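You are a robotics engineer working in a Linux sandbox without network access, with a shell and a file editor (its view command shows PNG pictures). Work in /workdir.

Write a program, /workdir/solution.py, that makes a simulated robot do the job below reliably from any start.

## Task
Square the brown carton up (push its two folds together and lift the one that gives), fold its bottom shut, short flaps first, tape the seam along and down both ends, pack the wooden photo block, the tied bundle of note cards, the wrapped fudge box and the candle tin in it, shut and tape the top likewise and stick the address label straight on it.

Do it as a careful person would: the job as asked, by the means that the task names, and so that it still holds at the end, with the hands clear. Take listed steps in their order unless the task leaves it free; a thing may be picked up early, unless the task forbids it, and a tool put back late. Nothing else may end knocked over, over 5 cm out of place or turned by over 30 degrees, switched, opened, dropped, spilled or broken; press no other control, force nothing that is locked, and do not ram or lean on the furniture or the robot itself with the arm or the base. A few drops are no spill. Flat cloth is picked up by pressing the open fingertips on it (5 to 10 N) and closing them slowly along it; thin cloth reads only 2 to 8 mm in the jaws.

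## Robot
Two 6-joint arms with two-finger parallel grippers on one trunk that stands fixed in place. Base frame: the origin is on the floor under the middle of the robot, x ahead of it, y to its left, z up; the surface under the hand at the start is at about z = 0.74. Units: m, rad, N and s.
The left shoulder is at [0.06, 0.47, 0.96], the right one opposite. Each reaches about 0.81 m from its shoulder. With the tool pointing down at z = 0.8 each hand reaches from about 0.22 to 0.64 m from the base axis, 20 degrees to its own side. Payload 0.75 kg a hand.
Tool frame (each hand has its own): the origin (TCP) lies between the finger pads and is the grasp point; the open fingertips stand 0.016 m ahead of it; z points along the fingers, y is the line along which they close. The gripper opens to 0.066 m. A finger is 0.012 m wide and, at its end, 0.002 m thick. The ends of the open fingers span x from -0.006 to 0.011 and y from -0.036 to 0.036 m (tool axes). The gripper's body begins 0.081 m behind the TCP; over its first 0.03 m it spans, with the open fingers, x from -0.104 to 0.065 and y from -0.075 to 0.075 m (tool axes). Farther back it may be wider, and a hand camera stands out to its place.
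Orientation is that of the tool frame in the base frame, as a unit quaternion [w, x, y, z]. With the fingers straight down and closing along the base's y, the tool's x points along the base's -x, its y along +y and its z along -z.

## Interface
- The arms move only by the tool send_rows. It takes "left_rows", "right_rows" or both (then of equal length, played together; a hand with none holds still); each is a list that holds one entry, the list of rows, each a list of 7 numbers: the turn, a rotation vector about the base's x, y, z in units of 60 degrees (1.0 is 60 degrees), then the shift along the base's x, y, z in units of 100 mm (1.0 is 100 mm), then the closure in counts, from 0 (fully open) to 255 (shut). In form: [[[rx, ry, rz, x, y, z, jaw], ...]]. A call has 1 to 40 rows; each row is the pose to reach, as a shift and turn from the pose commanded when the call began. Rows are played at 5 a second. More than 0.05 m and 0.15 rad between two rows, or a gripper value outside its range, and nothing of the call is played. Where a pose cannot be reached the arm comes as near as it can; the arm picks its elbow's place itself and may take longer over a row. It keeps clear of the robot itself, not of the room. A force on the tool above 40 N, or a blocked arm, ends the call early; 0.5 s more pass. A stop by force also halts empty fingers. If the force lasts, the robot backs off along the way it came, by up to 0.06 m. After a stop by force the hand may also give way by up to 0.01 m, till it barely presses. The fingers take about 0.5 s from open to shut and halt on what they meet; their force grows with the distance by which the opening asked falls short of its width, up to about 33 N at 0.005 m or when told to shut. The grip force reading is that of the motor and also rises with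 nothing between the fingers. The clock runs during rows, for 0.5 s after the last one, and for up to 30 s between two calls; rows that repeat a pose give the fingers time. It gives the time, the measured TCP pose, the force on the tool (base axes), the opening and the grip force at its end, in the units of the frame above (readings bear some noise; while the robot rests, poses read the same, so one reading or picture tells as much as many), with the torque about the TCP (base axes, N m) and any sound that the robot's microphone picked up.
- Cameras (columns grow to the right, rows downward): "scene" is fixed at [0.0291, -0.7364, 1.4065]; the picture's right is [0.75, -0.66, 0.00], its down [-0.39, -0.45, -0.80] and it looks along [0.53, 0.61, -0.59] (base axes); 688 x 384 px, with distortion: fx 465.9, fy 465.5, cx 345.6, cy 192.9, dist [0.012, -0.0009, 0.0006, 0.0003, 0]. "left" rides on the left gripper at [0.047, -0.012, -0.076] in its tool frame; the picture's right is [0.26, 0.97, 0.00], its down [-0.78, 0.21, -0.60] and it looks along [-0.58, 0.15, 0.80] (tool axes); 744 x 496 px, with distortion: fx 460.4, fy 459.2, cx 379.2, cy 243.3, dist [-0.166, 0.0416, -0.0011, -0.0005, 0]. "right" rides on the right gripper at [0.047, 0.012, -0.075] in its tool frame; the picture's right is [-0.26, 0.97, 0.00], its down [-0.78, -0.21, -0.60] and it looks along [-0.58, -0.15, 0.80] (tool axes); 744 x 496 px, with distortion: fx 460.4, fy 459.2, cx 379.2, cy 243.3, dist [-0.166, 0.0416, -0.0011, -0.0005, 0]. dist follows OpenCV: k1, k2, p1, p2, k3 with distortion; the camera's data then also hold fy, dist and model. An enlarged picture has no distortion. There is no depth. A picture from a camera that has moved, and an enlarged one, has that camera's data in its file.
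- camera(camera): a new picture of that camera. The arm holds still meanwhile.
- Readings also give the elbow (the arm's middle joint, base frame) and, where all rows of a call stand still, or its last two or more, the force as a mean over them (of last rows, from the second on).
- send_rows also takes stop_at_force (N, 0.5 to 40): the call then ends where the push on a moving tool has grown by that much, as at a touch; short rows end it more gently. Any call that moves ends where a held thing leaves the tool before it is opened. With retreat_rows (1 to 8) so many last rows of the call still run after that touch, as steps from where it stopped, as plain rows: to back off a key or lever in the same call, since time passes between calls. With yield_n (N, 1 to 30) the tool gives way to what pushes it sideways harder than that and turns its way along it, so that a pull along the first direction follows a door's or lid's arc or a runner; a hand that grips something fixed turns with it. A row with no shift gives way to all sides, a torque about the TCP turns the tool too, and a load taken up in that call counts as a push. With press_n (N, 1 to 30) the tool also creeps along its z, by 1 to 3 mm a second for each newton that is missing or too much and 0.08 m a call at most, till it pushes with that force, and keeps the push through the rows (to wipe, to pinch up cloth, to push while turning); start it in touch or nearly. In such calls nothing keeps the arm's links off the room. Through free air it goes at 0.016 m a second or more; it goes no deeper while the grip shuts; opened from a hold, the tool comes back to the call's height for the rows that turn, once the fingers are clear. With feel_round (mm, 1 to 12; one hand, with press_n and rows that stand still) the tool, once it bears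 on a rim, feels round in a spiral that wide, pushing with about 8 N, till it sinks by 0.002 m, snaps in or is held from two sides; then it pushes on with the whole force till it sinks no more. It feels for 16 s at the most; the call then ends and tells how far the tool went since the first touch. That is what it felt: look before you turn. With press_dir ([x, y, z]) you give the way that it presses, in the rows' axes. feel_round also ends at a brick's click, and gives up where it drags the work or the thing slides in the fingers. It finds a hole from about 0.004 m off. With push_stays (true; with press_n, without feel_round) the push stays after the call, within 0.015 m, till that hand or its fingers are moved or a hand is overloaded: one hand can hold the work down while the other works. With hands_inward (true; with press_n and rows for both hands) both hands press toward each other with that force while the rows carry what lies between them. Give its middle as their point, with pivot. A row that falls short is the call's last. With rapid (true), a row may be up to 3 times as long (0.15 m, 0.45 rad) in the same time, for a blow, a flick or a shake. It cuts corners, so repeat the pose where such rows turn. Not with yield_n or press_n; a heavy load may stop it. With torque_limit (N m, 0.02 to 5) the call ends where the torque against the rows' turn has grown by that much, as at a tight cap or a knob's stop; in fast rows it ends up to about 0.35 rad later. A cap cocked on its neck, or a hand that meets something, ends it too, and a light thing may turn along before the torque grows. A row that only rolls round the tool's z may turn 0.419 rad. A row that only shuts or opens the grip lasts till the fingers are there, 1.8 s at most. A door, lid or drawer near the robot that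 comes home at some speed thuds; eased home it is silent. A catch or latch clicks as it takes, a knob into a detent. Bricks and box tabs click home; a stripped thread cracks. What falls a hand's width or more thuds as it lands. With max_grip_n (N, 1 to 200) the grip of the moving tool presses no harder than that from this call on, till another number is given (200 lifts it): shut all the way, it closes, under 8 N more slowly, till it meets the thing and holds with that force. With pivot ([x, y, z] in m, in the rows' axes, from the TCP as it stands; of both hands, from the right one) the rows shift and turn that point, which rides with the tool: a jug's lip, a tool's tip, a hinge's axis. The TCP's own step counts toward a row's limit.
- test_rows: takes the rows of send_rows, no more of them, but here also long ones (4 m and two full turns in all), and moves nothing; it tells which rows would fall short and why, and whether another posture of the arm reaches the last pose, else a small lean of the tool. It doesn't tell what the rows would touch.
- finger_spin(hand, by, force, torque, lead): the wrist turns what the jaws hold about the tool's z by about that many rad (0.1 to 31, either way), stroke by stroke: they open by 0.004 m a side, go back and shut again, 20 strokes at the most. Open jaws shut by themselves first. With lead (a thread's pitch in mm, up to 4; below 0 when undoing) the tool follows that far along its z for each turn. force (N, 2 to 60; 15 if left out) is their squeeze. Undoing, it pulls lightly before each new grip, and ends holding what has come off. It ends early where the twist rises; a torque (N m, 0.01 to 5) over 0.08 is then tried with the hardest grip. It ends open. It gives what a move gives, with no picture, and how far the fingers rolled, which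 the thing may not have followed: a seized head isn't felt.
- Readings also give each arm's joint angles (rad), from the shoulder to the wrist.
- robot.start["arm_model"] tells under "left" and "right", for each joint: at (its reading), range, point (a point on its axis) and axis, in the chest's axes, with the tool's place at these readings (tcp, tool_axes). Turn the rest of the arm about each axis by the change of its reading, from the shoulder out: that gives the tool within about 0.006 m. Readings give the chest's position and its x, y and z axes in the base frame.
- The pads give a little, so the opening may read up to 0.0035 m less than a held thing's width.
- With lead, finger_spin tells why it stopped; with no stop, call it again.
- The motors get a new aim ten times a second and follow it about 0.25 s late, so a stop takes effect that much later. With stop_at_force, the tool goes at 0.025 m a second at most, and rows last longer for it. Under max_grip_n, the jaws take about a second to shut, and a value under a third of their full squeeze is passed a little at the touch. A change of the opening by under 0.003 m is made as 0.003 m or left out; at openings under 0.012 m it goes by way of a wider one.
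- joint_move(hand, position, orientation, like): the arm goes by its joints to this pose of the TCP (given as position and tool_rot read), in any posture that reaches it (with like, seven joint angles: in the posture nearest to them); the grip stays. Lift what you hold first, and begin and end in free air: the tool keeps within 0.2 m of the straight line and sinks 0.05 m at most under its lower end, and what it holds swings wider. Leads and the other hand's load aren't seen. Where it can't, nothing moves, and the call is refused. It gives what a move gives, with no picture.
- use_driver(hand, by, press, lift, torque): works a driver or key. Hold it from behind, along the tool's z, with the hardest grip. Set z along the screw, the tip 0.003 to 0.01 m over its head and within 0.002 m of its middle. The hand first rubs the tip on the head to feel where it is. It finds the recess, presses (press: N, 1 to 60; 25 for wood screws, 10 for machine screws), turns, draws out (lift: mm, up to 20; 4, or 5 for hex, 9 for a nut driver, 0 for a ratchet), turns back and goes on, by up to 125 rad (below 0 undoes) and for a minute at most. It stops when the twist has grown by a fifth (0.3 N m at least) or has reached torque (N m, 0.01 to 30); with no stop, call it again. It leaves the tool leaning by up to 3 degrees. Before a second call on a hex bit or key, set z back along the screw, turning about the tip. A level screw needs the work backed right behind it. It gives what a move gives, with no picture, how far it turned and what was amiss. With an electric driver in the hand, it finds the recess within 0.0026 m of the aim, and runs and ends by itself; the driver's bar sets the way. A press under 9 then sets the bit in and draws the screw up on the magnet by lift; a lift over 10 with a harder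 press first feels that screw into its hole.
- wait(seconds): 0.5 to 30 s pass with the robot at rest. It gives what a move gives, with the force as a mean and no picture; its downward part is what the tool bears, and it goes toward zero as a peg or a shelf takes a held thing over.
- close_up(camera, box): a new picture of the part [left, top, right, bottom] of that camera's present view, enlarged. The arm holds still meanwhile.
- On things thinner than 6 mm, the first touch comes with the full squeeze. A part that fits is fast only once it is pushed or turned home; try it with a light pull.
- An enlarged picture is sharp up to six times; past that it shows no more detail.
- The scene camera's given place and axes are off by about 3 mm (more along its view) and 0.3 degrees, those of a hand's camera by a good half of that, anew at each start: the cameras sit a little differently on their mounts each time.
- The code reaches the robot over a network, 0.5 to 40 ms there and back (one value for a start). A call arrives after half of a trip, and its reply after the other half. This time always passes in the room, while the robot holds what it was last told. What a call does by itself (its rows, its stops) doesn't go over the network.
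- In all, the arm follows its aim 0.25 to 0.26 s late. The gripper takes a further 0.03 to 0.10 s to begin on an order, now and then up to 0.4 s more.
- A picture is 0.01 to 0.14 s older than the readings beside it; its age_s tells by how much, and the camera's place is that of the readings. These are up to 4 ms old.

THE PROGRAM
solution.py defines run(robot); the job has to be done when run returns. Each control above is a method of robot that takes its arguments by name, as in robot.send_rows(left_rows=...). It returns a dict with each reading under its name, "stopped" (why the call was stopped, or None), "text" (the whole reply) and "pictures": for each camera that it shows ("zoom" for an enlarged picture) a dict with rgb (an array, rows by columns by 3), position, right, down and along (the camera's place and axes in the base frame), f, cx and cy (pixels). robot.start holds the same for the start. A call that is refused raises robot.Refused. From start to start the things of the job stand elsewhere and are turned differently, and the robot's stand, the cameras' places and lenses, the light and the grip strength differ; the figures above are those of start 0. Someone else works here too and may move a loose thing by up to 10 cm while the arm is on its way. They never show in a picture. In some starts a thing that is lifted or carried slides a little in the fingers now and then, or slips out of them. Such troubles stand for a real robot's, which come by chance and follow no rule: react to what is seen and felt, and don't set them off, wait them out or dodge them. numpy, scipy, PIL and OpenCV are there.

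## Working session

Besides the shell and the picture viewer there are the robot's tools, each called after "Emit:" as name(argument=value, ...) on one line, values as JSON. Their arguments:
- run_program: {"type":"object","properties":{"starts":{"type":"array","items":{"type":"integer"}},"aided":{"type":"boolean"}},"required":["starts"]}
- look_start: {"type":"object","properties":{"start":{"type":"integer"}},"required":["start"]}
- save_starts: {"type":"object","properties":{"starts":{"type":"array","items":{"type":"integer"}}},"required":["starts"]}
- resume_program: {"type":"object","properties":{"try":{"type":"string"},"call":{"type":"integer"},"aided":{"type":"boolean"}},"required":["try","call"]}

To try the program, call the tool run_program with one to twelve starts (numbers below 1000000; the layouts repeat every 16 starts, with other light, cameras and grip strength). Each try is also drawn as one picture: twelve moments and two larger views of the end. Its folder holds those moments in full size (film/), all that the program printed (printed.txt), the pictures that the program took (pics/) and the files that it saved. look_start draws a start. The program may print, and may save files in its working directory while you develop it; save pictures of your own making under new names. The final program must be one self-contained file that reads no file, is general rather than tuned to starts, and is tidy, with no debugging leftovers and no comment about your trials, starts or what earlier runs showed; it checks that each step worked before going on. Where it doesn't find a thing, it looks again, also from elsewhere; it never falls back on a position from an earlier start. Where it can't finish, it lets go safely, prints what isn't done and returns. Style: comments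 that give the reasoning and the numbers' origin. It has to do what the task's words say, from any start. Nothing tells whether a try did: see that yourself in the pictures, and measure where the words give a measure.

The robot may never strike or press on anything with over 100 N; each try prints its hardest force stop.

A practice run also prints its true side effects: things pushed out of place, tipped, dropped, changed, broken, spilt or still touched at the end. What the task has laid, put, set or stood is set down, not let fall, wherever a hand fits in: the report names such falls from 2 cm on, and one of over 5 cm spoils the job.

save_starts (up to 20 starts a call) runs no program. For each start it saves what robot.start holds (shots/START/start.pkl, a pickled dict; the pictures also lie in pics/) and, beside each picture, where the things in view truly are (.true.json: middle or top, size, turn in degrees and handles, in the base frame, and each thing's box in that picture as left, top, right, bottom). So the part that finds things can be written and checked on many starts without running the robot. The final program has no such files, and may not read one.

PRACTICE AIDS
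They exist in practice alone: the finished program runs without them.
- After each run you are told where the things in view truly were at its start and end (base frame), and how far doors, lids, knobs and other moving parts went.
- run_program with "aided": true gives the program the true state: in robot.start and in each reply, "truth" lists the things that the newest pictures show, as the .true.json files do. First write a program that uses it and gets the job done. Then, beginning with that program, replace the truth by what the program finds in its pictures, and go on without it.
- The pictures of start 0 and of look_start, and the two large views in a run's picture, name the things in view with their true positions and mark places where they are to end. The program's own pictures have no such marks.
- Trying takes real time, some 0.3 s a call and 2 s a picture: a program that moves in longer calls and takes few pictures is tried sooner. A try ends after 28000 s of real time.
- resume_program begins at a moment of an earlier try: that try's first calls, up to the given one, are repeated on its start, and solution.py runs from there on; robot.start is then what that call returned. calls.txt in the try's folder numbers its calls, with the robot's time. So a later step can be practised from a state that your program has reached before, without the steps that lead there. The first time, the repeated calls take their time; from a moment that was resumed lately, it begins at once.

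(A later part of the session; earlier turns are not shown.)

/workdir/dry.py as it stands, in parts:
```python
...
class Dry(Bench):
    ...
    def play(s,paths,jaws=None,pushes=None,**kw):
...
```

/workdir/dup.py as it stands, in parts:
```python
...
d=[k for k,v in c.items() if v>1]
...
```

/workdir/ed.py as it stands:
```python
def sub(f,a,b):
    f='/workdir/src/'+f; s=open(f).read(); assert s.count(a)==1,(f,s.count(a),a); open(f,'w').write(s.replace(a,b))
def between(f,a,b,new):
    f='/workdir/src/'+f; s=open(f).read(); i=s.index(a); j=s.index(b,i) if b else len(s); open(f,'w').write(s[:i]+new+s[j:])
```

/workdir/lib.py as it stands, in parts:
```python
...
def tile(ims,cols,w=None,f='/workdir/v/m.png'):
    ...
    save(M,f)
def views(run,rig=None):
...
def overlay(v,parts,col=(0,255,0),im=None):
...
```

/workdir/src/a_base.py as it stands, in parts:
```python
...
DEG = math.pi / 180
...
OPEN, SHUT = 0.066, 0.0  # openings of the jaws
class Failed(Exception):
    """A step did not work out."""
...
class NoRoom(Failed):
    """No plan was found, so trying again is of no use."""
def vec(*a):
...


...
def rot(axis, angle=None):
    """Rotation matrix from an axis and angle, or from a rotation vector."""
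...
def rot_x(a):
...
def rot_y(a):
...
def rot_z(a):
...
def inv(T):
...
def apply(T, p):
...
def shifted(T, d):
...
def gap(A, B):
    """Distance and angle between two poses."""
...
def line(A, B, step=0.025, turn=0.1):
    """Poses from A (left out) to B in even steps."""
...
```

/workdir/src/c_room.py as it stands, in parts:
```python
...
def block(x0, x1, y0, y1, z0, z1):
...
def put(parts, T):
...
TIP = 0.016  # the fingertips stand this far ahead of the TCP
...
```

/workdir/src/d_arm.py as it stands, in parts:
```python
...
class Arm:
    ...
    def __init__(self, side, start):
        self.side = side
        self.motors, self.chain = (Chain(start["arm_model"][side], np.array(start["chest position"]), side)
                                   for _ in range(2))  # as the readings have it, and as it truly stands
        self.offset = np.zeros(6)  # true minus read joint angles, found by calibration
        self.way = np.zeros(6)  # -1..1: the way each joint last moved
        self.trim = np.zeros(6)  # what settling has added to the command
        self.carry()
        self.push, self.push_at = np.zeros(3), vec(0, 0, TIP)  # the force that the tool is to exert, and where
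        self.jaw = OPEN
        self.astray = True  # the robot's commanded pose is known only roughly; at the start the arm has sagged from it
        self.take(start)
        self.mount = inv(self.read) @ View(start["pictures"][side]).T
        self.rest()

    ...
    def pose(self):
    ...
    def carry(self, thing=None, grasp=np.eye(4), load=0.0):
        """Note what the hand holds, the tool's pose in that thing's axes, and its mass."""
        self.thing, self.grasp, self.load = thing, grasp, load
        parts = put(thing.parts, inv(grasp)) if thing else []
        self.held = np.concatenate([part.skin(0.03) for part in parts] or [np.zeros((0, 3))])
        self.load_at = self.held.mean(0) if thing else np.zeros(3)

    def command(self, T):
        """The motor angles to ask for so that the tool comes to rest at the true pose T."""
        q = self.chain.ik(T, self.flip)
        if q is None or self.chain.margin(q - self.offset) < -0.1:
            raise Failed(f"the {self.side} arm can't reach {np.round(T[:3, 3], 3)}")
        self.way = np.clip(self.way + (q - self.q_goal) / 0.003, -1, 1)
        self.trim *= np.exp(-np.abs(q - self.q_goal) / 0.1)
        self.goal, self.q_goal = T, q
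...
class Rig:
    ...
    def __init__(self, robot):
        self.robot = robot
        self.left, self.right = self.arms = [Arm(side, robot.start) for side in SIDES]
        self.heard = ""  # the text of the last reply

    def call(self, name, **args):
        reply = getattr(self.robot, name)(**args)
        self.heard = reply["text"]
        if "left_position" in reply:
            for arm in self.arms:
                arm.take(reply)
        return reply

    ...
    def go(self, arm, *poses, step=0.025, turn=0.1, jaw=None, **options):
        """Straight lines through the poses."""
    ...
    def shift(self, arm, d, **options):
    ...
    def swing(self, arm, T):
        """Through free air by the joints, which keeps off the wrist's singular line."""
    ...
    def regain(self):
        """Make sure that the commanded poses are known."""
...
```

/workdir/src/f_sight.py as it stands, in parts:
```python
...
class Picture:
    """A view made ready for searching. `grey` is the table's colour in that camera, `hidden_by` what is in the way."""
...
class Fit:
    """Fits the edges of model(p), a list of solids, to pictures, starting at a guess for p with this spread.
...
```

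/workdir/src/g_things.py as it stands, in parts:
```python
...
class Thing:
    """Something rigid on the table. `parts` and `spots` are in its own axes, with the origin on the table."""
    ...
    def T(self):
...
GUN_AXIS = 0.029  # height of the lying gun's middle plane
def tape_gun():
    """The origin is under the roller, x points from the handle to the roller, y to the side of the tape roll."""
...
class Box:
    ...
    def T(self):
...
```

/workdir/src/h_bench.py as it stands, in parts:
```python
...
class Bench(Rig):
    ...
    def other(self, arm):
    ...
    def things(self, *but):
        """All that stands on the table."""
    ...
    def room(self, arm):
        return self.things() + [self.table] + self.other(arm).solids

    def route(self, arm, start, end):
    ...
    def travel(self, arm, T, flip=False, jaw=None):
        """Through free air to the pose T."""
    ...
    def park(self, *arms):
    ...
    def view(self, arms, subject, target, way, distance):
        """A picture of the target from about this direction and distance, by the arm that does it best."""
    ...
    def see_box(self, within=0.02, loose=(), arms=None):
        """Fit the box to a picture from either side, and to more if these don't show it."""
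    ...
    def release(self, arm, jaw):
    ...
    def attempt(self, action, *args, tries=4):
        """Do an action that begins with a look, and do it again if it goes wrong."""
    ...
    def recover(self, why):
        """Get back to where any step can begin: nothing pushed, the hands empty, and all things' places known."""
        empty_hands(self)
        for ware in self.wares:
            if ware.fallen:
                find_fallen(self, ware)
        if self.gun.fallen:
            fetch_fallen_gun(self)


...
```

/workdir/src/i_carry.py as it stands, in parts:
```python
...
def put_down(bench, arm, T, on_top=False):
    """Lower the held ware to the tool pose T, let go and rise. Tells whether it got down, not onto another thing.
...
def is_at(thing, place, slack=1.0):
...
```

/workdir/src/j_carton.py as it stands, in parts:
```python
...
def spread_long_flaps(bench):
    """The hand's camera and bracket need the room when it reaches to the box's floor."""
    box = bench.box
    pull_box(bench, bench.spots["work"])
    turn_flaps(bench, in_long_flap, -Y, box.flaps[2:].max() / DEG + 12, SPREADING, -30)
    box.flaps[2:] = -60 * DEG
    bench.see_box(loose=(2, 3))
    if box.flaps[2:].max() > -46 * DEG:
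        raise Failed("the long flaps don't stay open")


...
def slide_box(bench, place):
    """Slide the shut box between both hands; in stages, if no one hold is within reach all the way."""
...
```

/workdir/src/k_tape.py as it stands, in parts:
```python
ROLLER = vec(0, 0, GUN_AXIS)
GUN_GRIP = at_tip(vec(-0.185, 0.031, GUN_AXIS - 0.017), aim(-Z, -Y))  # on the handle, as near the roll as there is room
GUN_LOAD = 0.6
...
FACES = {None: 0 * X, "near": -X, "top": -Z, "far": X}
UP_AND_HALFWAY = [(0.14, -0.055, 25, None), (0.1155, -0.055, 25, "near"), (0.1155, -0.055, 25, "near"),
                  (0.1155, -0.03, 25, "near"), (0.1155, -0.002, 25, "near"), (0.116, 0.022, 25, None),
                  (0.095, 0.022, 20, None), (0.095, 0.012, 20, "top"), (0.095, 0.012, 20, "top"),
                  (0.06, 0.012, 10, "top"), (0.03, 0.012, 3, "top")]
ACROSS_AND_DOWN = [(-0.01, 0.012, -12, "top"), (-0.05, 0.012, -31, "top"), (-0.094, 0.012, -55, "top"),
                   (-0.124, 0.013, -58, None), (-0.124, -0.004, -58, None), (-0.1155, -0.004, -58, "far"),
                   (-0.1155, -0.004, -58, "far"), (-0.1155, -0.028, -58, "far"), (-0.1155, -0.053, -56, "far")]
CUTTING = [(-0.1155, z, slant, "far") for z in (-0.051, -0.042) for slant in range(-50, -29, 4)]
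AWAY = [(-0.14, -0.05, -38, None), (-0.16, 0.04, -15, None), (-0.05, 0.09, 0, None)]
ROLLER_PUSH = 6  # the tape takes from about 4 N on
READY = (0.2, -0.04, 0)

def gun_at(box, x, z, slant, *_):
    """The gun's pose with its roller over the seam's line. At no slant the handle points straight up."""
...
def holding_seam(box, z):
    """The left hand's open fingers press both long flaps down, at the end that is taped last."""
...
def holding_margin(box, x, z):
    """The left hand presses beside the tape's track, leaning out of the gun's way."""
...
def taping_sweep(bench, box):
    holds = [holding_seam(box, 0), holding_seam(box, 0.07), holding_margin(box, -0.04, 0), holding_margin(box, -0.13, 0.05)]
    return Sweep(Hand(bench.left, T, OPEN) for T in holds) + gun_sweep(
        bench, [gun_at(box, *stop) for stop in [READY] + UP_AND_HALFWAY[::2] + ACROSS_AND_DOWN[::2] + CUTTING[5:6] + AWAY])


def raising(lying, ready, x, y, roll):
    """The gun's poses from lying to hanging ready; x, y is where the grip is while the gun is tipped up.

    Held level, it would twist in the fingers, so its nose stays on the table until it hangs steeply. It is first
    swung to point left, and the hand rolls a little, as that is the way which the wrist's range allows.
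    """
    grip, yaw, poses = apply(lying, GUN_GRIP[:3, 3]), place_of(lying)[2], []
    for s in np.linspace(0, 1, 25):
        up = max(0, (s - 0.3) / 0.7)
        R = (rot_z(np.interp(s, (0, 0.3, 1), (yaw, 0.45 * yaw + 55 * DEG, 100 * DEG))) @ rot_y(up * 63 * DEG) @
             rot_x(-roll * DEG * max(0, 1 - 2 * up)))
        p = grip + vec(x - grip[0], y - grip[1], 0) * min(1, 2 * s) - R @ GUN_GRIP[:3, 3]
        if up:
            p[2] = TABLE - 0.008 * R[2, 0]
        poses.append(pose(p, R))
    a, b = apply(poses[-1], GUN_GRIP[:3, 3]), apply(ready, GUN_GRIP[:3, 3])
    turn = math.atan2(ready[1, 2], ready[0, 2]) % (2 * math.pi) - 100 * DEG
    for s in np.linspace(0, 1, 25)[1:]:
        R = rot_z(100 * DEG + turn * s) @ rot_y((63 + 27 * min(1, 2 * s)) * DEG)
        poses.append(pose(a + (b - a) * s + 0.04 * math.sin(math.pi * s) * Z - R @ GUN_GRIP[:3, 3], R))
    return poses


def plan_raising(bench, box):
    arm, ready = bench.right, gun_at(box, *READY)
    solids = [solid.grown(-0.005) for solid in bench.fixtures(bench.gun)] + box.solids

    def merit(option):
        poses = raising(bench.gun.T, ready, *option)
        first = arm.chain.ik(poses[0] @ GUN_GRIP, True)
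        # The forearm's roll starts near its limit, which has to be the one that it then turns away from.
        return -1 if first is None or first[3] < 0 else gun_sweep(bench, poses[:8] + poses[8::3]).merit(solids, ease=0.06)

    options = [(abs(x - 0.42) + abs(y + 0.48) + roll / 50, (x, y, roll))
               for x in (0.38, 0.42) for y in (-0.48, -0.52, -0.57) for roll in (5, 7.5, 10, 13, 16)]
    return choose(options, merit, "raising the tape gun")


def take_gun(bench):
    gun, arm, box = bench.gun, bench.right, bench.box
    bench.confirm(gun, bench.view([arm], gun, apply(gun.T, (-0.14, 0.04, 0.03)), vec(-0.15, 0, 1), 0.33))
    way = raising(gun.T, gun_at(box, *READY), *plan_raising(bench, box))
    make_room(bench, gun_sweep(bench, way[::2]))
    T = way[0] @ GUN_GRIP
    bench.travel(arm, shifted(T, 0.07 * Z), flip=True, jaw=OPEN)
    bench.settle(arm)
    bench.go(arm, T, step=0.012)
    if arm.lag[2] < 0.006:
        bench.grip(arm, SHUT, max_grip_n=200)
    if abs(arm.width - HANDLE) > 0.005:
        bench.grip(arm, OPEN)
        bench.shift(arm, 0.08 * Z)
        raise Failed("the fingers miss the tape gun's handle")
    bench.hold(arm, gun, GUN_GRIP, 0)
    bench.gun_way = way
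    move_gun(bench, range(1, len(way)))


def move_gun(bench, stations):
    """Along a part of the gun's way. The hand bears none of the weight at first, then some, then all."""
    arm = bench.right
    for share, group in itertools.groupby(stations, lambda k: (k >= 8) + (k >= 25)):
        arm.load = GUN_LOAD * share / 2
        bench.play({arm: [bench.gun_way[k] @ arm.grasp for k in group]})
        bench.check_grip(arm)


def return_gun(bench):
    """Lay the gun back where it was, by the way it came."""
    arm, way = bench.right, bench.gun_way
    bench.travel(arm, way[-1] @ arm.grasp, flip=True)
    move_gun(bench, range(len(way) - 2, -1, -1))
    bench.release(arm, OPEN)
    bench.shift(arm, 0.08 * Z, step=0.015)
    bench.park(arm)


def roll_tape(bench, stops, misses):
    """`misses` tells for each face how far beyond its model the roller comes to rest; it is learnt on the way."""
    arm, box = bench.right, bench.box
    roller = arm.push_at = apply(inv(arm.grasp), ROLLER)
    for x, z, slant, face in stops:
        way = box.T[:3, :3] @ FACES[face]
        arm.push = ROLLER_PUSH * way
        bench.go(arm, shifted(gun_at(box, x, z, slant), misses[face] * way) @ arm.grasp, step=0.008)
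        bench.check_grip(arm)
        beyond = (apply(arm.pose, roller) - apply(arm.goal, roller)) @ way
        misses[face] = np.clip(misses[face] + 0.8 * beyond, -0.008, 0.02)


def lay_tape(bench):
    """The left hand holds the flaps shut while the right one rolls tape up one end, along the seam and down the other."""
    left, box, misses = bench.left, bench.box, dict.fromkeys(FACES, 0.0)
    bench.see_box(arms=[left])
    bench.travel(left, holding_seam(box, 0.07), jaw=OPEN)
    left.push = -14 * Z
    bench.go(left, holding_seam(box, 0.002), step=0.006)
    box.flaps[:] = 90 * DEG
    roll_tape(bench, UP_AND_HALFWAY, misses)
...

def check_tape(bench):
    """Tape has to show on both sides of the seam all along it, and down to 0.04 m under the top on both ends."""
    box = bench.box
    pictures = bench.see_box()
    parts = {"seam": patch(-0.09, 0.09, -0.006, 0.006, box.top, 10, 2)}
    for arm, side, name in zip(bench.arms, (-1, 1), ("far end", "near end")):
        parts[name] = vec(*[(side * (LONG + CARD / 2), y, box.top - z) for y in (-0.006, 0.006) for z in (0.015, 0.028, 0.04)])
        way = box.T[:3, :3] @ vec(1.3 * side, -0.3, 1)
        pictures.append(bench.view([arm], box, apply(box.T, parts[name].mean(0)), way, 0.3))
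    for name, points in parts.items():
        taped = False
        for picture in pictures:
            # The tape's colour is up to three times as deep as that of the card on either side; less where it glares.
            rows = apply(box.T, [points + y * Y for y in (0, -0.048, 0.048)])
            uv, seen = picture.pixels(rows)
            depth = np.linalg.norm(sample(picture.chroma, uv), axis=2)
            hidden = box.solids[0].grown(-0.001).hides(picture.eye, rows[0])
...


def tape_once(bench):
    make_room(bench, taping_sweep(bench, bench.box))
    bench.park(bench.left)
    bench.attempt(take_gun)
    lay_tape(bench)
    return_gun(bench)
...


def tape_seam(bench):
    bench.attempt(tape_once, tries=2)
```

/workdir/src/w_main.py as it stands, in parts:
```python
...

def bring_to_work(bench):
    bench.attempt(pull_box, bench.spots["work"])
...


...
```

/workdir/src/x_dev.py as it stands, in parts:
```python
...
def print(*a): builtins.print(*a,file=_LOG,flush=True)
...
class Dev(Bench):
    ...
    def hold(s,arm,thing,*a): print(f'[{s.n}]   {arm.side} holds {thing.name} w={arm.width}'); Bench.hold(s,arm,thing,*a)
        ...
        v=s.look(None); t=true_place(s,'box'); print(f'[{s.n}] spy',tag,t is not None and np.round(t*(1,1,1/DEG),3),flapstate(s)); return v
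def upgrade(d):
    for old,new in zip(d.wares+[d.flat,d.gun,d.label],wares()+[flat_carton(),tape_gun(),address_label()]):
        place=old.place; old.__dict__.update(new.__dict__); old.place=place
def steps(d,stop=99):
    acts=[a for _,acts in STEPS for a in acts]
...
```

```bash
cd /workdir && grep -E "keeps moving|can't be found|slipped" runs/*/out.txt | cut -c1-170 | tail -20; for s in 32 33 37 41 42; do grep -E "rip|holds tape" runs/082_start$s/out.txt | cut -c1-130 | head -4; done; grep -B12 -A6 "RETRY" runs/082_start35/out.txt | cut -c1-190 | head -40; cat build.sh dall.sh; cat dry.py | head -70
```

```text
runs/065_start11/out.txt:[94] RETRY: the fudge box keeps moving
runs/065_start8/out.txt:[133] RETRY: the flat carton keeps moving
runs/082_start33/out.txt:[159] RETRY: the flat carton keeps moving
runs/082_start36/out.txt:[134] RETRY: the flat carton keeps moving
runs/082_start36/out.txt:[143] RETRY: the flat carton keeps moving
runs/082_start37/out.txt:[121] RETRY: the flat carton keeps moving
runs/082_start42/out.txt:[153] RETRY: the flat carton keeps moving
runs/082_start44/out.txt:[150] RETRY: the flat carton keeps moving
runs/082_start44/out.txt:[159] RETRY: the flat carton keeps moving
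runs/084_start44/out.txt:[351] FAILED Moved('the tape gun keeps moving') ['take_gun:2075', 'confirm:1368']
[218]   right holds tape gun w=0.023
[232] ! ['heard: rip'] @ roll_tape<lay_tape
[636]   right holds tape gun w=0.0231
[647] ! ['heard: rip'] @ roll_tape<lay_tape
[255]   right holds tape gun w=0.0223
[269] ! ['heard: rip'] @ roll_tape<lay_tape
[650]   right holds tape gun w=0.0223
[662] ! ['heard: rip'] @ roll_tape<lay_tape
[226]   right holds tape gun w=0.0231
[241] ! ['heard: rip'] @ roll_tape<lay_tape
[231]   right holds tape gun w=0.0227
[245] ! ['heard: rip'] @ roll_tape<lay_tape
[620]   right holds tape gun w=0.023
[632] ! ['heard: rip'] @ roll_tape<lay_tape
[257]   right holds tape gun w=0.023
[271] ! ['heard: rip'] @ roll_tape<lay_tape
[657]   right holds tape gun w=0.023
[668] ! ['heard: rip'] @ roll_tape<lay_tape
== mark 2 call 81 t 186
    {'flat': [0.37, -0.28, -90.0, -75.0], 'work': [0.375, -0.08, -50.0], 'turn': [0.375, -0.2, -90.0], 'pack': [0.39, -0.27, -50.0]} 0.24000000000000005 0.15200000000000008
   plan_spots done, cpu 9
== mark 3 call 81 t 186
[83]   saw candle tin [0.424 0.081 0.   ] sup 0.89 col 0.87 @confirm<pick_up<move_ware
[86]   left holds candle tin w=0.051
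[96]   saw fudge box [  0.324   0.067 -83.407] sup 0.91 col 0.85 @confirm<pick_up<move_ware
[99]   left holds fudge box w=0.0496
[110]   saw photo block [  0.36   -0.026 -15.187] sup 0.89 col 0.46 @confirm<pick_up<move_ware
[113]   left holds photo block w=0.0536
[127]   saw note cards [  0.474  -0.04  -47.849] sup 0.87 col 0.78 @confirm<pick_up<move_ware
[132]   right holds note cards w=0.0525
[140] RETRY: the note cards comes down on something
[140] FAILED TypeError('<run_path>.on_table() argument after * must be an iterable, not NoneType') ['clear_table:1587', 'attempt:1410', 'move_aside:1579', 'solids:991', 'T:987']
#!/bin/bash
cd /workdir; cat src/[a-w]_*.py src/x_dev.py $1 > solution.py; python3 -c "compile(open('solution.py').read(),'s','exec')"
python3 dup.py
#!/bin/bash
# dry run of many layouts in two processes
export OMP_NUM_THREADS=1 OPENBLAS_NUM_THREADS=1; cd /workdir
A=(); B=(); i=0; for n in "$@"; do if (( i%2 )); then B+=($n); else A+=($n); fi; i=$((i+1)); done
OUT=v/a.png python3 dry.py ${A[@]} > v/a.txt 2>&1 &
OUT=v/b.png python3 dry.py ${B[@]} > v/b.txt 2>&1; wait; cat v/a.txt v/b.txt | grep -v "right box 0.00[0-3]  @pu" | cut -c1-220
# kinematic dry run over the stored layouts
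from lib import *
import traceback,builtins
db=pickle.load(open('/workdir/db.pkl','rb'))
def where():
    f=sys._getframe(); names=[]
    while f:
        if '/src/' in f.f_code.co_filename and f.f_code.co_filename[-11:] not in('rc/d_arm.py',): names.append(f'{f.f_code.co_name}:{f.f_lineno}')
        f=f.f_back
    return '<'.join([n for n in names if not n.startswith(('attempt','<'))][:3])
class Dry(Bench):
    verbose=False; calls=0; rows=0; pics=0; moves=0
    def call(s,name,**kw): s.calls+=1; s.heard='snap'; return {}
    def picture(s,arm,subject): s.pics+=1; return None
    def settle(s,*a,**k): pass
    def feel(s,arm,way,most=0): s.shift(arm,Z*(TABLE-min(apply(arm.goal,finger_skin(arm.jaw))[:,2])))
    def jump(s,arm,q): arm.flip=q[4]<0; arm.command(arm.chain.fk(q)); arm.q_read=arm.q_goal-arm.offset
    def hold(s,*a): s.moves+=1; Bench.hold(s,*a)
    def recover(s,why): print('   RETRY',why); Bench.recover(s,why)
    def play(s,paths,jaws=None,pushes=None,**kw):
        n=max(len(p) for p in paths.values()); s.calls+=1; s.rows+=n; worst={}
        def note(k,v,lim,x=''):
            if v<lim and v<worst.get(k,(9,))[0]: worst[k]=(v,x)
        for a,j in (jaws or {}).items():
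            if a.thing is None:
                a.width=j
                if j==SHUT and 'max_grip_n' in kw:
                    ys=np.arange(-a.jaw/2,a.jaw/2,0.0005); P=apply(a.goal,np.c_[0*ys,ys,0*ys+0.008]); inside=np.min([q.distance(P) for q in s.solids(s.wares+[s.box])+(put(s.gun.parts,s.gun.T) if s.gun.place is not None else [])],axis=0)<0
                    a.width=inside.sum()*0.0005
            a.jaw=j
        for i in range(n):
            for a,p in paths.items():
                q0=a.q_goal; a.command(p[min(i,len(p)-1)]); q=a.q_goal; a.q_read=q-a.offset
                note(a.side+' jump',-np.abs(q-q0).max(),-0.4,np.round(q,2)); note(a.side+' ease',a.ease(a.goal,a.flip),0.04,np.round(q,2))
            for a in paths:
                P=a.skin(a.q,round(a.width,3)); w=where()
                note(a.side+' other arm',clearance(P,s.other(a).solids),0.008); note(a.side+' trunk',clearance(P,TRUNK),0.02); note(a.side+' backdrop',clearance(P,s.backdrop),0.008)
                if a.thing is not s.gun: note(a.side+' table',P[:,2].min()-TABLE,-0.004)
                if 'take_gun' not in w and 'return_gun' not in w: note(a.side+' gun',clearance(P,s.solids([s.gun])),0.008)
                if 'take_label' not in w: note(a.side+' feeder',clearance(P,s.solids([s.label])),0.006)
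                for t in s.wares:
                    if t.place is not None and np.linalg.norm(t.place[:2]-a.tip[:2])>0.02: note(a.side+' '+t.name,clearance(P,t.solids),0.003)
                if s.box and 'shove' not in w and 'turn_over' not in w:
                    Q=apply(a.goal,np.r_[HAND_SKIN,finger_skin(round(a.width,3),0.03)]); note(a.side+' box',clearance(Q,s.box.solids[:4] if 'flaps' in w or 'tape_seam' in w else s.box.solids),0.003)
        for k,(v,x) in worst.items():
            if (k,where()) not in s.said: s.said.add((k,where())); print(f'   {k} {v:.3f} {x} @{where()}')
import lib; lib.check_tape=lambda b:None
Thing.check=lambda s,*a,**k:True; Box.find=lambda s,*a,**k:True
def make(n,seed=None):
    b=Dry(FakeRobot(pickle.load(open(f'/workdir/shots/{n}/start.pkl','rb')))); L=db[n]; b.said=set(); rng=np.random.default_rng(n if seed is None else seed)
    for a in b.arms:
        a.offset=rng.normal(0,1,6)*ARM_SPREAD[:6]; a.rest(); a.command(PARK[a.side]); a.q_read=a.q_goal-a.offset
    for t in b.wares+[b.flat,b.gun,b.label]:
        t.place=L[t.name].copy()
        if seed is not None: t.place+=rng.normal(0,1,3)*(0.003,0.003,0.02)
    b.wares[3].place[2]=0
    import lib
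    vals=[L['front'],L['edge'],L['back']]; lib.straight_edge=lambda *a:(vals.pop(0),1); find_things(b,None,None)
    return b
def draw(b,title):
    im=np.full((220,400,3),255,np.uint8); S=340; px=lambda p:(int((0.43-p[1])*S),int((0.8-p[0])*S))
    cv2.rectangle(im,px((b.front,b.edge)),px((0.9,b.edge-1)),(200,200,200))
    for p in b.wanted[::2]: cv2.circle(im,px(p),0,(255,200,200))
    for t,col in [(w,(0,140,0)) for w in b.wares]+[(b.flat,(150,90,0)),(b.box,(150,90,0)),(b.gun,(255,0,0)),(b.label,(0,0,0))]:
        for q in b.solids([t]): cv2.polylines(im,[cv2.convexHull(np.array([px(p) for p in q.skin(0.01)]))],True,col,1,cv2.LINE_AA)
    cv2.putText(im,title,(5,15),0,0.5,(0,0,0)); return im
def one(n,seed=None,upto=99):
    b=make(n,seed); t0=time.time(); print('layout',n,flush=True); ims=[]
    try:
        for k,act in enumerate([a for _,acts in STEPS for a in acts][1:upto]):
```

```bash
cd /workdir && cat > /tmp/e1.py <<'EOF'
from ed import *
sub('d_arm.py','''        self.load_at = self.held.mean(0) if thing else np.zeros(3)
''','''        self.load_at = self.held.mean(0) if thing else np.zeros(3)

    @property
    def cargo(self):
        return put(self.thing.parts, self.pose @ inv(self.grasp)) if self.thing else []

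    def relax(self):
        self.push, self.push_at = np.zeros(3), vec(0, 0, TIP)  # the force that the tool is to exert, and where
''')
sub('d_arm.py','''        self.push, self.push_at = np.zeros(3), vec(0, 0, TIP)  # the force that the tool is to exert, and where
        self.jaw = OPEN
''','''        self.relax()
        self.jaw = OPEN
''')
sub('h_bench.py','''        return self.things() + [self.table] + self.other(arm).solids
''','''        return self.things() + [self.table] + self.other(arm).solids + self.other(arm).cargo
''')
sub('w_main.py','''def bring_to_work(bench):''','''def empty_hands(bench):
    """Stop pushing, let go of any flap, and put back what the hands hold."""
    for arm in bench.arms:
        arm.relax()
    bench.regain()
    for arm in bench.arms:
        if not arm.thing and arm.jaw == SHUT and arm.width > 0.0007:
            bench.grip(arm, min(arm.width + 0.02, OPEN))
    for arm in bench.arms:
        if arm.thing is bench.gun:
            bench.park(bench.left)
            return_gun(bench)
        elif arm.thing:
            bench.travel(arm, shifted(arm.taken_at, 0.03 * Z))
            put_down(bench, arm, arm.taken_at, on_top=True)


def bring_to_work(bench):''')
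between('k_tape.py','def move_gun(','def check_tape(','''def move_gun(bench, stations):
    """Along a part of the gun's way. The hand bears none of the weight at first, then some, then all."""
    arm = bench.right
    for share, group in itertools.groupby(stations, lambda k: (k >= 2) + (k >= 25)):
        arm.load = GUN_LOAD * share / 2
        bench.play({arm: [bench.gun_way[k] @ arm.grasp for k in group]})


def return_gun(bench):
    """Lay the gun back where it was, by the way it came."""
    arm, way = bench.right, bench.gun_way
    # Only a slide along the handle lasts; a turn in the fingers is undone as the gun comes to lie.
    arm.carry(bench.gun, shifted(GUN_GRIP, (arm.grasp - GUN_GRIP)[0, 3] * X), arm.load)
    station = int(np.argmin([np.dot(gap(arm.goal, G @ arm.grasp), (1, 0.2)) for G in way]))
    if arm.load == GUN_LOAD:
        station = len(way) - 1
        bench.travel(arm, way[station] @ arm.grasp, flip=True)
    move_gun(bench, range(station, -1, -1))
    bench.release(arm, OPEN)
    bench.shift(arm, 0.08 * Z, step=0.015)
    bench.park(arm)


def see_gun(bench):
    """The gun turns and slides a little in the fingers, and its tape takes only within 0.01 m of the seam's line."""
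    box, arm, gun = bench.box, bench.right, bench.gun
    bench.go(arm, gun_at(box, *SHOWING) @ arm.grasp)
    G, grip = arm.pose @ inv(arm.grasp), arm.grasp[:3, 3]
    pictures = [bench.view([bench.left], gun, apply(G, (-0.06, 0.02, GUN_AXIS)), box.T[:3, :3] @ way, 0.3)
                for way in ((-1, 0, 0.5), (-1, -0.6, 0.6))]

    def moved(p):
        return pose(grip + p[:3], rot(p[3:])) @ pose(-grip)

    fits = [Fit(pictures, lambda p: put(gun.parts + [TAPE_WEB], G @ moved(p)), (slide, 0, 0, 0, turn * DEG, 0),
                (0.015, 0.003, 0.005, 0.04, 0.1, 0.04)) for slide in (0, 0.012, 0.024) for turn in (-6, 0, 6)]
    fit = max(fits, key=lambda fit: fit.support)
    if fit.support < 0.55:
        raise Failed("the tape gun can't be made out in the hand")
    # A hanging gun may not follow a turn of the hand, so the hand is only shifted.
    arm.carry(gun, shifted(arm.grasp, ROLLER - apply(moved(fit.p), ROLLER)), GUN_LOAD)
    arm.held_width = arm.width
    bench.go(arm, gun_at(box, *READY) @ arm.grasp)


def roll_tape(bench, stops, misses):
    """Tells whether tape was heard coming off the roll.

    `misses` tells for each face how far beyond its model the roller comes to rest; it is learnt on the way.
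    """
    arm, box, ripping = bench.right, bench.box, False
    roller = arm.push_at = apply(inv(arm.grasp), ROLLER)
    for x, z, slant, face in stops:
        way = box.T[:3, :3] @ FACES[face]
        arm.push = ROLLER_PUSH * way
        bench.go(arm, shifted(gun_at(box, x, z, slant), misses[face] * way) @ arm.grasp, step=0.008)
        ripping |= "rip" in bench.heard.split()
        beyond = (apply(arm.pose, roller) - apply(arm.goal, roller)) @ way
        if arm.width > arm.held_width + 0.0018:  # the handle prises the jaws open, so the roller does bear
            beyond = min(beyond, 0)
        misses[face] = np.clip(misses[face] + 0.8 * beyond, -0.012, 0.02)
    return ripping


def lay_tape(bench):
    """The left hand holds the flaps shut while the right one rolls tape up one end, along the seam and down the other."""
    left, box, misses = bench.left, bench.box, dict.fromkeys(FACES, 0.0)
    bench.see_box(arms=[left])
    see_gun(bench)
    bench.travel(left, holding_seam(box, 0.07), jaw=OPEN)
    left.push = -14 * Z
    bench.go(left, holding_seam(box, 0.002), step=0.006)
    if not roll_tape(bench, UP_THE_END, misses):
        roll_tape(bench, [(0.15, -0.002, 25, None), READY], misses)
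        left.relax()
        bench.go(left, holding_seam(box, 0.07))
        raise Failed("the tape doesn't take on the box's end")
    box.flaps[:] = 90 * DEG
    roll_tape(bench, ONTO_THE_TOP, misses)
    # The tape now keeps the flaps down. The left hand makes way, but still has to hold the box against the tape's pull.
    left.relax()
    bench.go(left, holding_seam(box, 0.03), shifted(holding_seam(box, 0.05), box.T[:3, :3] @ vec(-0.07, 0.03, 0)))
    bench.swing(left, holding_margin(box, -0.13, 0.05))
    bench.go(left, holding_margin(box, -0.04, 0.03), jaw=SHUT)
    left.push = -14 * Z
    bench.go(left, holding_margin(box, -0.04, 0.002), step=0.008)
    roll_tape(bench, ACROSS_AND_DOWN, misses)
    for stop in CUTTING:
        roll_tape(bench, [stop], misses)
        if "snap" in bench.heard:
            break
    roll_tape(bench, AWAY[:2], misses)
    left.relax()
    bench.shift(left, box.T[:3, :3] @ vec(0, 0.04, 0.04))
    bench.park(left)
    roll_tape(bench, AWAY[2:], misses)
    bench.right.relax()
    box.taped = True


''')
between('k_tape.py','UP_AND_HALFWAY = [','ACROSS_AND_DOWN = [','''UP_THE_END = [(0.14, -0.055, 25, None), (0.1155, -0.055, 25, "near"), (0.1155, -0.055, 25, "near"),
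              (0.1155, -0.03, 25, "near"), (0.1155, -0.002, 25, "near")]
ONTO_THE_TOP = [(0.116, 0.022, 25, None), (0.095, 0.022, 20, None), (0.095, 0.012, 20, "top"), (0.095, 0.012, 20, "top"),
                (0.06, 0.012, 10, "top"), (0.03, 0.012, 3, "top")]
''')
sub('k_tape.py','''CUTTING = [(-0.1155, z, slant, "far") for z in (-0.051, -0.042) for slant in range(-50, -29, 4)]''',
'''CUTTING = [(-0.1155, z, slant, "far") for z, last in ((-0.051, -30), (-0.042, -30), (-0.032, -26))
           for slant in range(-50, last + 1, 4)]''')
sub('k_tape.py','''READY = (0.2, -0.04, 0)''','''READY, SHOWING = (0.2, -0.04, 0, None), (0.19, 0.03, 0, None)
TAPE_WEB = block(0, 0.089, -0.0002, 0.0002, -0.024, 0.024).moved(pose((-0.009, -0.006, GUN_AXIS), rot_z(122 * DEG)))''')
sub('k_tape.py','''[READY] + UP_AND_HALFWAY[::2] + ACROSS_AND_DOWN[::2] + CUTTING[5:6] + AWAY])''','''[READY] + (UP_THE_END + ONTO_THE_TOP + ACROSS_AND_DOWN)[::2] + CUTTING[5:6] + AWAY])''')
sub('k_tape.py','''    pictures = bench.see_box()
    parts''','''    pictures = bench.see_box(loose=(2, 3))
    if not box.taped:
        raise Failed("the tape doesn't hold the flaps down")
    parts''')
sub('k_tape.py','''def tape_once(bench):
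''','''def tape_once(bench):
    if not is_at(bench.box, bench.spots["work"], 3):
        slide_box(bench, bench.spots["work"])
''')
sub('k_tape.py','''    bench.attempt(take_gun)
''','''    take_gun(bench)
''')
sub('k_tape.py','''    bench.attempt(tape_once, tries=2)
''','''    bench.attempt(tape_once, tries=5)
''')
sub('k_tape.py','''        up = max(0, (s - 0.3) / 0.7)
        R = (rot_z(np.interp(s, (0, 0.3, 1), (yaw, 0.45 * yaw + 55 * DEG, 100 * DEG))) @ rot_y(up * 63 * DEG) @
             rot_x(-roll * DEG * max(0, 1 - 2 * up)))
''','''        up = np.interp(s, (0.06, 0.3, 1), (0, 12, 63))
        R = (rot_z(np.interp(s, (0, 0.3, 1), (yaw, 0.45 * yaw + 55 * DEG, 100 * DEG))) @ rot_y(up * DEG) @
             rot_x(-roll * DEG * max(0, 1 - up / 30)))
''')
sub('k_tape.py','''for roll in (5, 7.5, 10, 13, 16)]''','''for roll in (3, 5, 7.5, 10, 13, 16)]''')
sub('x_dev.py','''        place=old.place; old.__dict__.update(new.__dict__); old.place=place''','''        place=old.place; old.__dict__.update(new.__dict__); old.place=place
    if not hasattr(d,'gun_way'): pass''')
sub('j_carton.py','''    if box.flaps[2:].max() > -46 * DEG:''','''    if box.flaps[2:].max() > -42 * DEG:''')
EOF
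python3 /tmp/e1.py; grep -h "heard" runs/082_start3[23]/out.txt | cut -d'!' -f2 | sort | uniq -c | sort -rn | head; cat lib.py | head -30; sed -n 70,100p dry.py
```

```text
      6  ['heard: rip'] @ roll_tape<lay_tape
      4  ['heard: snap'] @ roll_tape<lay_tape
      2  ['heard: snap, rip'] @ roll_tape<lay_tape
      2  ['heard: rip, snap, rip'] @ roll_tape<lay_tape
import json,pickle,glob,os,sys,time
from PIL import Image
for _f in sorted(glob.glob('/workdir/src/[a-w]_*.py')): exec(compile(open(_f).read(),_f,'exec'))
np.set_printoptions(suppress=True,precision=4,linewidth=200)
def load(path):
    j=json.load(open(path.replace('.png','.json'))); j['rgb']=np.array(Image.open(path).convert('RGB')); return View(j)
def save(a,f='/workdir/v/m.png'): Image.fromarray(a).save(f)
class FakeRobot:
    def __init__(s,start): s.start=start
def fake_rig(n=0): return Rig(FakeRobot(pickle.load(open(f'/workdir/shots/{n}/start.pkl','rb'))))
def tile(ims,cols,w=None,f='/workdir/v/m.png'):
    if w: ims=[cv2.resize(i,(w,int(i.shape[0]*w/i.shape[1])),interpolation=cv2.INTER_AREA) for i in ims]
    H=max(i.shape[0] for i in ims);W=max(i.shape[1] for i in ims); M=np.zeros((H*((len(ims)+cols-1)//cols),W*cols,3),np.uint8)
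    for k,i in enumerate(ims): M[(k//cols)*H:(k//cols)*H+i.shape[0],(k%cols)*W:(k%cols)*W+i.shape[1]]=i if i.ndim==3 else i[...,None]
    save(M,f)
def views(run,rig=None):
    out=[]
    for f in sorted(glob.glob(f'/workdir/runs/{run}/views/*.pkl')):
        v=View.__new__(View); v.__dict__.update(pickle.load(open(f,'rb'))); v.rgb=cv2.imdecode(v.rgb,1); v.n=int(os.path.basename(f)[:4]); v.side=v.arm
        if v.arm:
            a=type('A',(),{})(); a.mount=v.mount; a.side=v.arm; v.arm=a
        out.append(v)
    return out
def last(): return sorted(os.listdir('/workdir/runs'))[-1]
def ortho(v,F,u0,u1,v0,v1,res=0.0005,grid=0.01):
    us=np.arange(u0,u1,res); vs=np.arange(v1,v0,-res)
    P=apply(F,np.stack(np.broadcast_arrays(us[None,:],vs[:,None],0.0),-1)); uv=v.project(P).astype(np.float32)
    im=cv2.remap(v.rgb,uv[...,0],uv[...,1],cv2.INTER_CUBIC)
    if grid:
        for a in np.arange(math.ceil(u0/grid),u1/grid):
        for k,act in enumerate([a for _,acts in STEPS for a in acts][1:upto]):
            act(b)
            if act is plan_spots: print('   ',{k:np.round(np.multiply(v,(1,1,1/DEG,1/DEG)[:len(v)]),3).tolist() for k,v in b.spots.items()})
            if act in(clear_table,square_up,turn_over,open_up): ims.append(draw(b,f'{n} {act.__name__}'))
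    except Failed as e: print('   FAILED',e,[f'{f.name}:{f.lineno}' for f in traceback.extract_tb(e.__traceback__)][1:]); ims.append(draw(b,f'{n} FAILED'))
    print(f'    calls {b.calls} rows {b.rows} pics {b.pics} picks {b.moves} cpu {time.time()-t0:.0f}',flush=True)
    return (ims+[ims[-1]*0]*4)[:4]
if __name__=='__main__':
    ims=[]
    for a in sys.argv[1:]: ims+=one(int(a)%16,int(a) if int(a)>15 else None)
    tile(ims,4,f=os.environ.get('OUT','/workdir/v/m.png'))
```

```bash
cd /workdir && cat > /tmp/e2.py <<'EOF'
from ed import *
sub('k_tape.py','''    if arm.load == GUN_LOAD:
        station = len(way) - 1
        bench.travel(arm, way[station] @ arm.grasp, flip=True)
''','''    bench.travel(arm, way[station] @ arm.grasp, flip=True)
''')
sub('k_tape.py','''"rip" in bench.heard.split()''','''"rip" in bench.heard''')
sub('d_arm.py','''        self.heard = reply["text"]
''','''        self.heard = "".join(row for row in reply["text"].split("\\n") if row.startswith("heard"))
''')
sub('d_arm.py','''# the text of the last reply''','''# the sounds of the last call''')
sub('h_bench.py','''        if self.gun.fallen:
            fetch_fallen_gun(self)
''','''        if self.gun.fallen:
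            raise NoRoom("the tape gun has fallen")
''')
sub('../dry.py',"s.heard='snap'; return {}","s.heard='snap rip'; return {}")
sub('../dry.py',"s.calls+=1; s.rows+=n; worst={}","s.calls+=1; s.rows+=n; worst={}; s.heard='snap rip'")
sub('../dry.py',"Thing.check=lambda","""class _Fit:
    def __init__(s,pics,model,guess,*a): s.p=np.zeros(len(guess)); s.support=1
lib.Fit=_Fit
_pr=lib.plan_raising
def _pr2(b,box):
    r=_pr(b,box)
    if box is b.box: print('   raising',r)
    return r
lib.plan_raising=_pr2
Thing.check=lambda""")
EOF
python3 /tmp/e2.py; grep -n "heard" src/*.py | cut -c1-150; ./build.sh; time ./dall.sh $(seq 0 15) | cut -c1-170 | head -150
```

```text
src/d_arm.py:145:        self.heard = ""  # the sounds of the last call
src/d_arm.py:149:        self.heard = "".join(row for row in reply["text"].split("\n") if row.startswith("heard"))
src/k_tape.py:156:    """Tells whether tape was heard coming off the roll.
src/k_tape.py:166:        ripping |= "rip" in bench.heard
src/k_tape.py:199:        if "snap" in bench.heard:
layout 0
    {'flat': [0.372, -0.26, -90.0, -85.0], 'work': [0.36, -0.08, -50.0], 'turn': [0.375, -0.2, -90.0], 'pack': [0.39, -0.27, -50.0]}
   raising (0.38, -0.57, 7.5)
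   right ease 0.025 [-0.27  0.38  1.83  2.98 -0.91 -0.1 ] @travel:144<take_gun:98<tape_once:239
   right ease 0.030 [-0.27  0.4   1.84  2.97 -0.87 -0.1 ] @take_gun:100<tape_once:239<tape_seam:246
   right ease 0.022 [-0.27  0.36  1.83  2.98 -0.93 -0.11] @return_gun:129<tape_once:241<tape_seam:246
   raising (0.38, -0.57, 7.5)
    calls 547 rows 4129 pics 60 picks 12 cpu 27
layout 2
    {'flat': [0.416, -0.12, -90.0, -65.0], 'work': [0.39, -0.06, -50.0], 'turn': [0.405, -0.1, -90.0], 'pack': [0.405, -0.27, -50.0]}
   raising (0.42, -0.48, 7.5)
   raising (0.42, -0.48, 7.5)
    calls 559 rows 4207 pics 61 picks 13 cpu 26
layout 4
    {'flat': [0.374, -0.26, -90.0, -85.0], 'work': [0.375, -0.08, -50.0], 'turn': [0.42, -0.2, -90.0], 'pack': [0.39, -0.27, -50.0]}
   raising (0.38, -0.57, 7.5)
   raising (0.38, -0.57, 7.5)
    calls 545 rows 4129 pics 60 picks 12 cpu 24
layout 6
    {'flat': [0.416, -0.24, -90.0, -75.0], 'work': [0.39, -0.06, -50.0], 'turn': [0.405, -0.1, -90.0], 'pack': [0.405, -0.27, -50.0]}
   raising (0.38, -0.48, 7.5)
   raising (0.38, -0.48, 7.5)
    calls 571 rows 4236 pics 62 picks 14 cpu 23
layout 8
    {'flat': [0.422, -0.18, -90.0, -75.0], 'work': [0.39, -0.06, -50.0], 'turn': [0.405, -0.1, -90.0], 'pack': [0.405, -0.27, -50.0]}
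   raising (0.42, -0.57, 5)
   raising (0.42, -0.57, 5)
    calls 533 rows 3992 pics 58 picks 12 cpu 21
layout 10
    {'flat': [0.404, -0.2, -90.0, -75.0], 'work': [0.39, -0.06, -50.0], 'turn': [0.375, -0.1, -90.0], 'pack': [0.405, -0.27, -50.0]}
   raising (0.42, -0.48, 7.5)
   right box 0.003  @travel:144<pick_up:32<move_ware:79
   right box -0.001  @pick_up:35<move_ware:79<pack:54
   raising (0.42, -0.48, 7.5)
    calls 550 rows 4059 pics 59 picks 13 cpu 24
layout 12
    {'flat': [0.374, -0.24, -90.0, -75.0], 'work': [0.375, -0.08, -50.0], 'turn': [0.405, -0.14, -90.0], 'pack': [0.39, -0.27, -50.0]}
   raising (0.38, -0.57, 5)
   raising (0.38, -0.57, 5)
    calls 594 rows 4282 pics 64 picks 16 cpu 25
layout 14
    {'flat': [0.37, -0.12, -90.0, -65.0], 'work': [0.375, -0.04, -50.0], 'turn': [0.375, -0.06, -90.0], 'pack': [0.39, -0.27, -50.0]}
   raising (0.42, -0.48, 7.5)
   raising (0.42, -0.48, 7.5)
    calls 550 rows 4112 pics 59 picks 13 cpu 27
layout 1
    {'flat': [0.39, -0.06, -90.0, -65.0], 'work': [0.375, -0.04, -50.0], 'turn': [0.39, -0.0, -90.0], 'pack': [0.375, -0.25, -50.0]}
   raising (0.42, -0.48, 7.5)
   raising (0.38, -0.48, 5)
   right ease 0.034 [ 0.18  0.26  2.03  3.03 -0.88  0.34] @travel:144<take_gun:98<tape_once:239
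   right ease 0.037 [ 0.18  0.29  2.04  3.03 -0.84  0.34] @take_gun:100<tape_once:239<tape_seam:246
   right ease 0.031 [ 0.18  0.24  2.02  3.03 -0.91  0.34] @return_gun:129<tape_once:241<tape_seam:246
    calls 549 rows 4064 pics 59 picks 13 cpu 31
layout 3
    {'flat': [0.372, -0.28, -90.0, -75.0], 'work': [0.375, -0.08, -50.0], 'turn': [0.375, -0.2, -90.0], 'pack': [0.39, -0.27, -50.0]}
   right feeder 0.001  @put_down:55<move_ware:82<move_aside:112
   right feeder 0.002  @put_down:65<move_ware:82<move_aside:112
   raising (0.38, -0.57, 3)
   right backdrop -0.001  @move_gun:117<take_gun:109<tape_once:239
   right backdrop -0.001  @move_gun:117<return_gun:127<tape_once:241
   raising (0.38, -0.57, 3)
    calls 571 rows 4261 pics 62 picks 14 cpu 26
layout 5
    {'flat': [0.37, -0.12, -90.0, -75.0], 'work': [0.375, -0.08, -50.0], 'turn': [0.39, -0.12, -90.0], 'pack': [0.39, -0.27, -50.0]}
   raising (0.42, -0.48, 3)
   raising (0.42, -0.48, 3)
    calls 536 rows 4063 pics 58 picks 12 cpu 24
layout 7
    {'flat': [0.376, -0.1, -90.0, -75.0], 'work': [0.375, -0.06, -50.0], 'turn': [0.39, -0.06, -90.0], 'pack': [0.39, -0.27, -50.0]}
   raising (0.42, -0.48, 7.5)
   raising (0.42, -0.48, 7.5)
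    calls 548 rows 4137 pics 59 picks 13 cpu 25
layout 9
    {'flat': [0.378, -0.06, -90.0, -65.0], 'work': [0.36, -0.04, -50.0], 'turn': [0.39, -0.0, -90.0], 'pack': [0.36, -0.27, -50.0]}
   raising (0.42, -0.48, 7.5)
   raising (0.42, -0.48, 7.5)
    calls 560 rows 4193 pics 61 picks 13 cpu 28
layout 11
    {'flat': [0.426, -0.06, -90.0, -65.0], 'work': [0.39, -0.04, -50.0], 'turn': [0.39, -0.04, -90.0], 'pack': [0.405, -0.21, -50.0]}
   raising (0.42, -0.48, 10)
   raising (0.42, -0.48, 10)
    calls 542 rows 3906 pics 57 picks 13 cpu 27
layout 13
    {'flat': [0.366, -0.1, -90.0, -75.0], 'work': [0.375, -0.06, -50.0], 'turn': [0.39, -0.1, -90.0], 'pack': [0.39, -0.27, -50.0]}
   raising (0.38, -0.57, 5)
   raising (0.38, -0.57, 5)
    calls 549 rows 4096 pics 59 picks 13 cpu 25
layout 15
    {'flat': [0.368, -0.1, -90.0, -75.0], 'work': [0.375, -0.08, -50.0], 'turn': [0.375, -0.1, -90.0], 'pack': [0.39, -0.27, -50.0]}
   raising (0.42, -0.48, 3)
   raising (0.42, -0.48, 3)
    calls 536 rows 4036 pics 57 picks 13 cpu 24
real	3m29.674s
user	6m39.214s
sys	0m4.125s
```

```bash
cd /workdir && export OMP_NUM_THREADS=1 OPENBLAS_NUM_THREADS=1; cat > t4.py <<'EOF'
from lib import *
vs=[v for v in views('089_start44') if v.side=='left'][2:]
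g=tape_gun(); grip=GUN_GRIP[:3,3]
def moved(p): return pose(grip+p[:3],rot(p[3:6]))@pose(-grip)
out=[]
for grp in (vs[:2],vs[1:3],vs[3:5],vs[4:6]):
    ps=[Picture(v,v.grey) for v in grp]; G=grp[0].poses[1]@inv(GUN_GRIP)
    t0=time.time()
    fits = [Fit(ps, lambda p: put(g.parts + [TAPE_WEB], G @ moved(p)), (slide, 0, 0, 0, turn * DEG, 0),
                (0.015, 0.003, 0.005, 0.04, 0.1, 0.04)) for slide in (0, 0.012, 0.024) for turn in (-6, 0, 6)]
    f=max(fits,key=lambda f:f.support); print(np.round(f.p*1e3,1),[round(f.support,2) for f in fits],round(time.time()-t0,1),np.round((apply(moved(f.p),ROLLER)-ROLLER)*1e3,1))
    out+=[overlay(v,put(g.parts+[TAPE_WEB],G@moved(f.p)))[:400,150:650] for v in grp[:1]]
tile(out,4,400)
EOF
python3 t4.py
```

```text
[ 1.7 -3.1 -0.6 27.6 53.  -7.1] [np.float64(0.44), np.float64(0.81), np.float64(0.81), np.float64(0.4), np.float64(0.81), np.float64(0.72), np.float64(0.39), np.float64(0.58), np.float64(0.57)] 0.7 [  1.2  -4.3 -11.3]
[  2.8  -4.9  -1.   -9.9  59.5 -10.6] [np.float64(0.38), np.float64(0.7), np.float64(0.7), np.float64(0.37), np.float64(0.57), np.float64(0.67), np.float64(0.34), np.float64(0.44), np.float64(0.53)] 0.8 [  2.2  -7.  -11.6]
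[  3.3  -3.6  -1.7  22.7  52.3 -14.1] [np.float64(0.44), np.float64(0.81), np.float64(0.81), np.float64(0.41), np.float64(0.8), np.float64(0.79), np.float64(0.39), np.float64(0.55), np.float64(0.52)] 0.7 [  2.6  -6.2 -12.1]
[  4.6  -4.5   0.3 -24.4  66.4 -18.1] [np.float64(0.36), np.float64(0.74), np.float64(0.74), np.float64(0.42), np.float64(0.58), np.float64(0.7), np.float64(0.36), np.float64(0.45), np.float64(0.5)] 0.8 [  3.7  -8.  -11.2]
```

View /workdir/v/m.png

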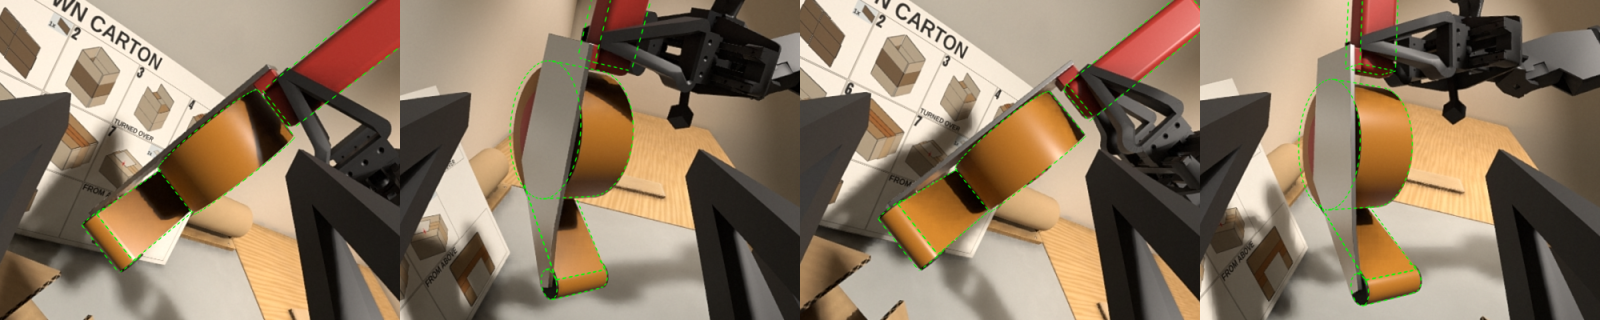

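```bash
cd /workdir && cat > /tmp/e3.py <<'EOF'
from ed import *
sub('k_tape.py','''for slide in (0, 0.012, 0.024) for turn in (-6, 0, 6)]''','''for slide in (0, 0.01, 0.02, 0.03) for turn in range(-9, 10, 3)]''')
sub('x_dev.py','''def upgrade(d):''','''_sg=see_gun
def see_gun(d):
    _sg(d); print(f'[{d.n}]   gun roller off {np.round((GUN_GRIP-d.right.grasp)[:3,3]*1e3,1)} w={d.right.width}')
def upgrade(d):''')
sub('x_dev.py','''
    if not hasattr(d,'gun_way'): pass''','')
EOF
python3 /tmp/e3.py; ./build.sh; cat dup.py
```

```text
import ast,sys,collections,builtins,glob
src=''.join(open(f).read() for f in sorted(glob.glob('/workdir/src/[a-w]_*.py')))
t=ast.parse(src); c=collections.Counter()
for n in t.body:
    if isinstance(n,(ast.FunctionDef,ast.ClassDef)): c[n.name]+=1
    elif isinstance(n,ast.Assign):
        for x in n.targets:
            for y in ast.walk(x):
                if isinstance(y,ast.Name): c[y.id]+=1
    elif isinstance(n,(ast.Import,ast.ImportFrom)):
        for a in n.names: c[(a.asname or a.name).split('.')[0]]+=1
d=[k for k,v in c.items() if v>1]
if d: print('DUPLICATE',d)
used=collections.Counter(n.id for n in ast.walk(t) if isinstance(n,ast.Name) and isinstance(n.ctx,ast.Load))
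un=[k for k in c if not used[k] and k!='run']
if un: print('unused',un)
# undefined globals
import symtable
def walk(s):
    for y in s.get_symbols():
        if s.get_name()!='top' and y.is_global() and y.is_referenced() and y.get_name() not in c and not hasattr(builtins,y.get_name()): print('UNDEFINED',y.get_name(),'in',s.get_name())
    for ch in s.get_children(): walk(ch)
walk(symtable.symtable(src,'s','exec'))
attrs=collections.Counter(n.attr for n in ast.walk(t) if isinstance(n,ast.Attribute))
for n in t.body:
    if isinstance(n,ast.ClassDef):
        for m in n.body:
            if isinstance(m,ast.FunctionDef) and not m.name.startswith('__') and not attrs[m.name]: print('unused method',n.name,m.name)
```

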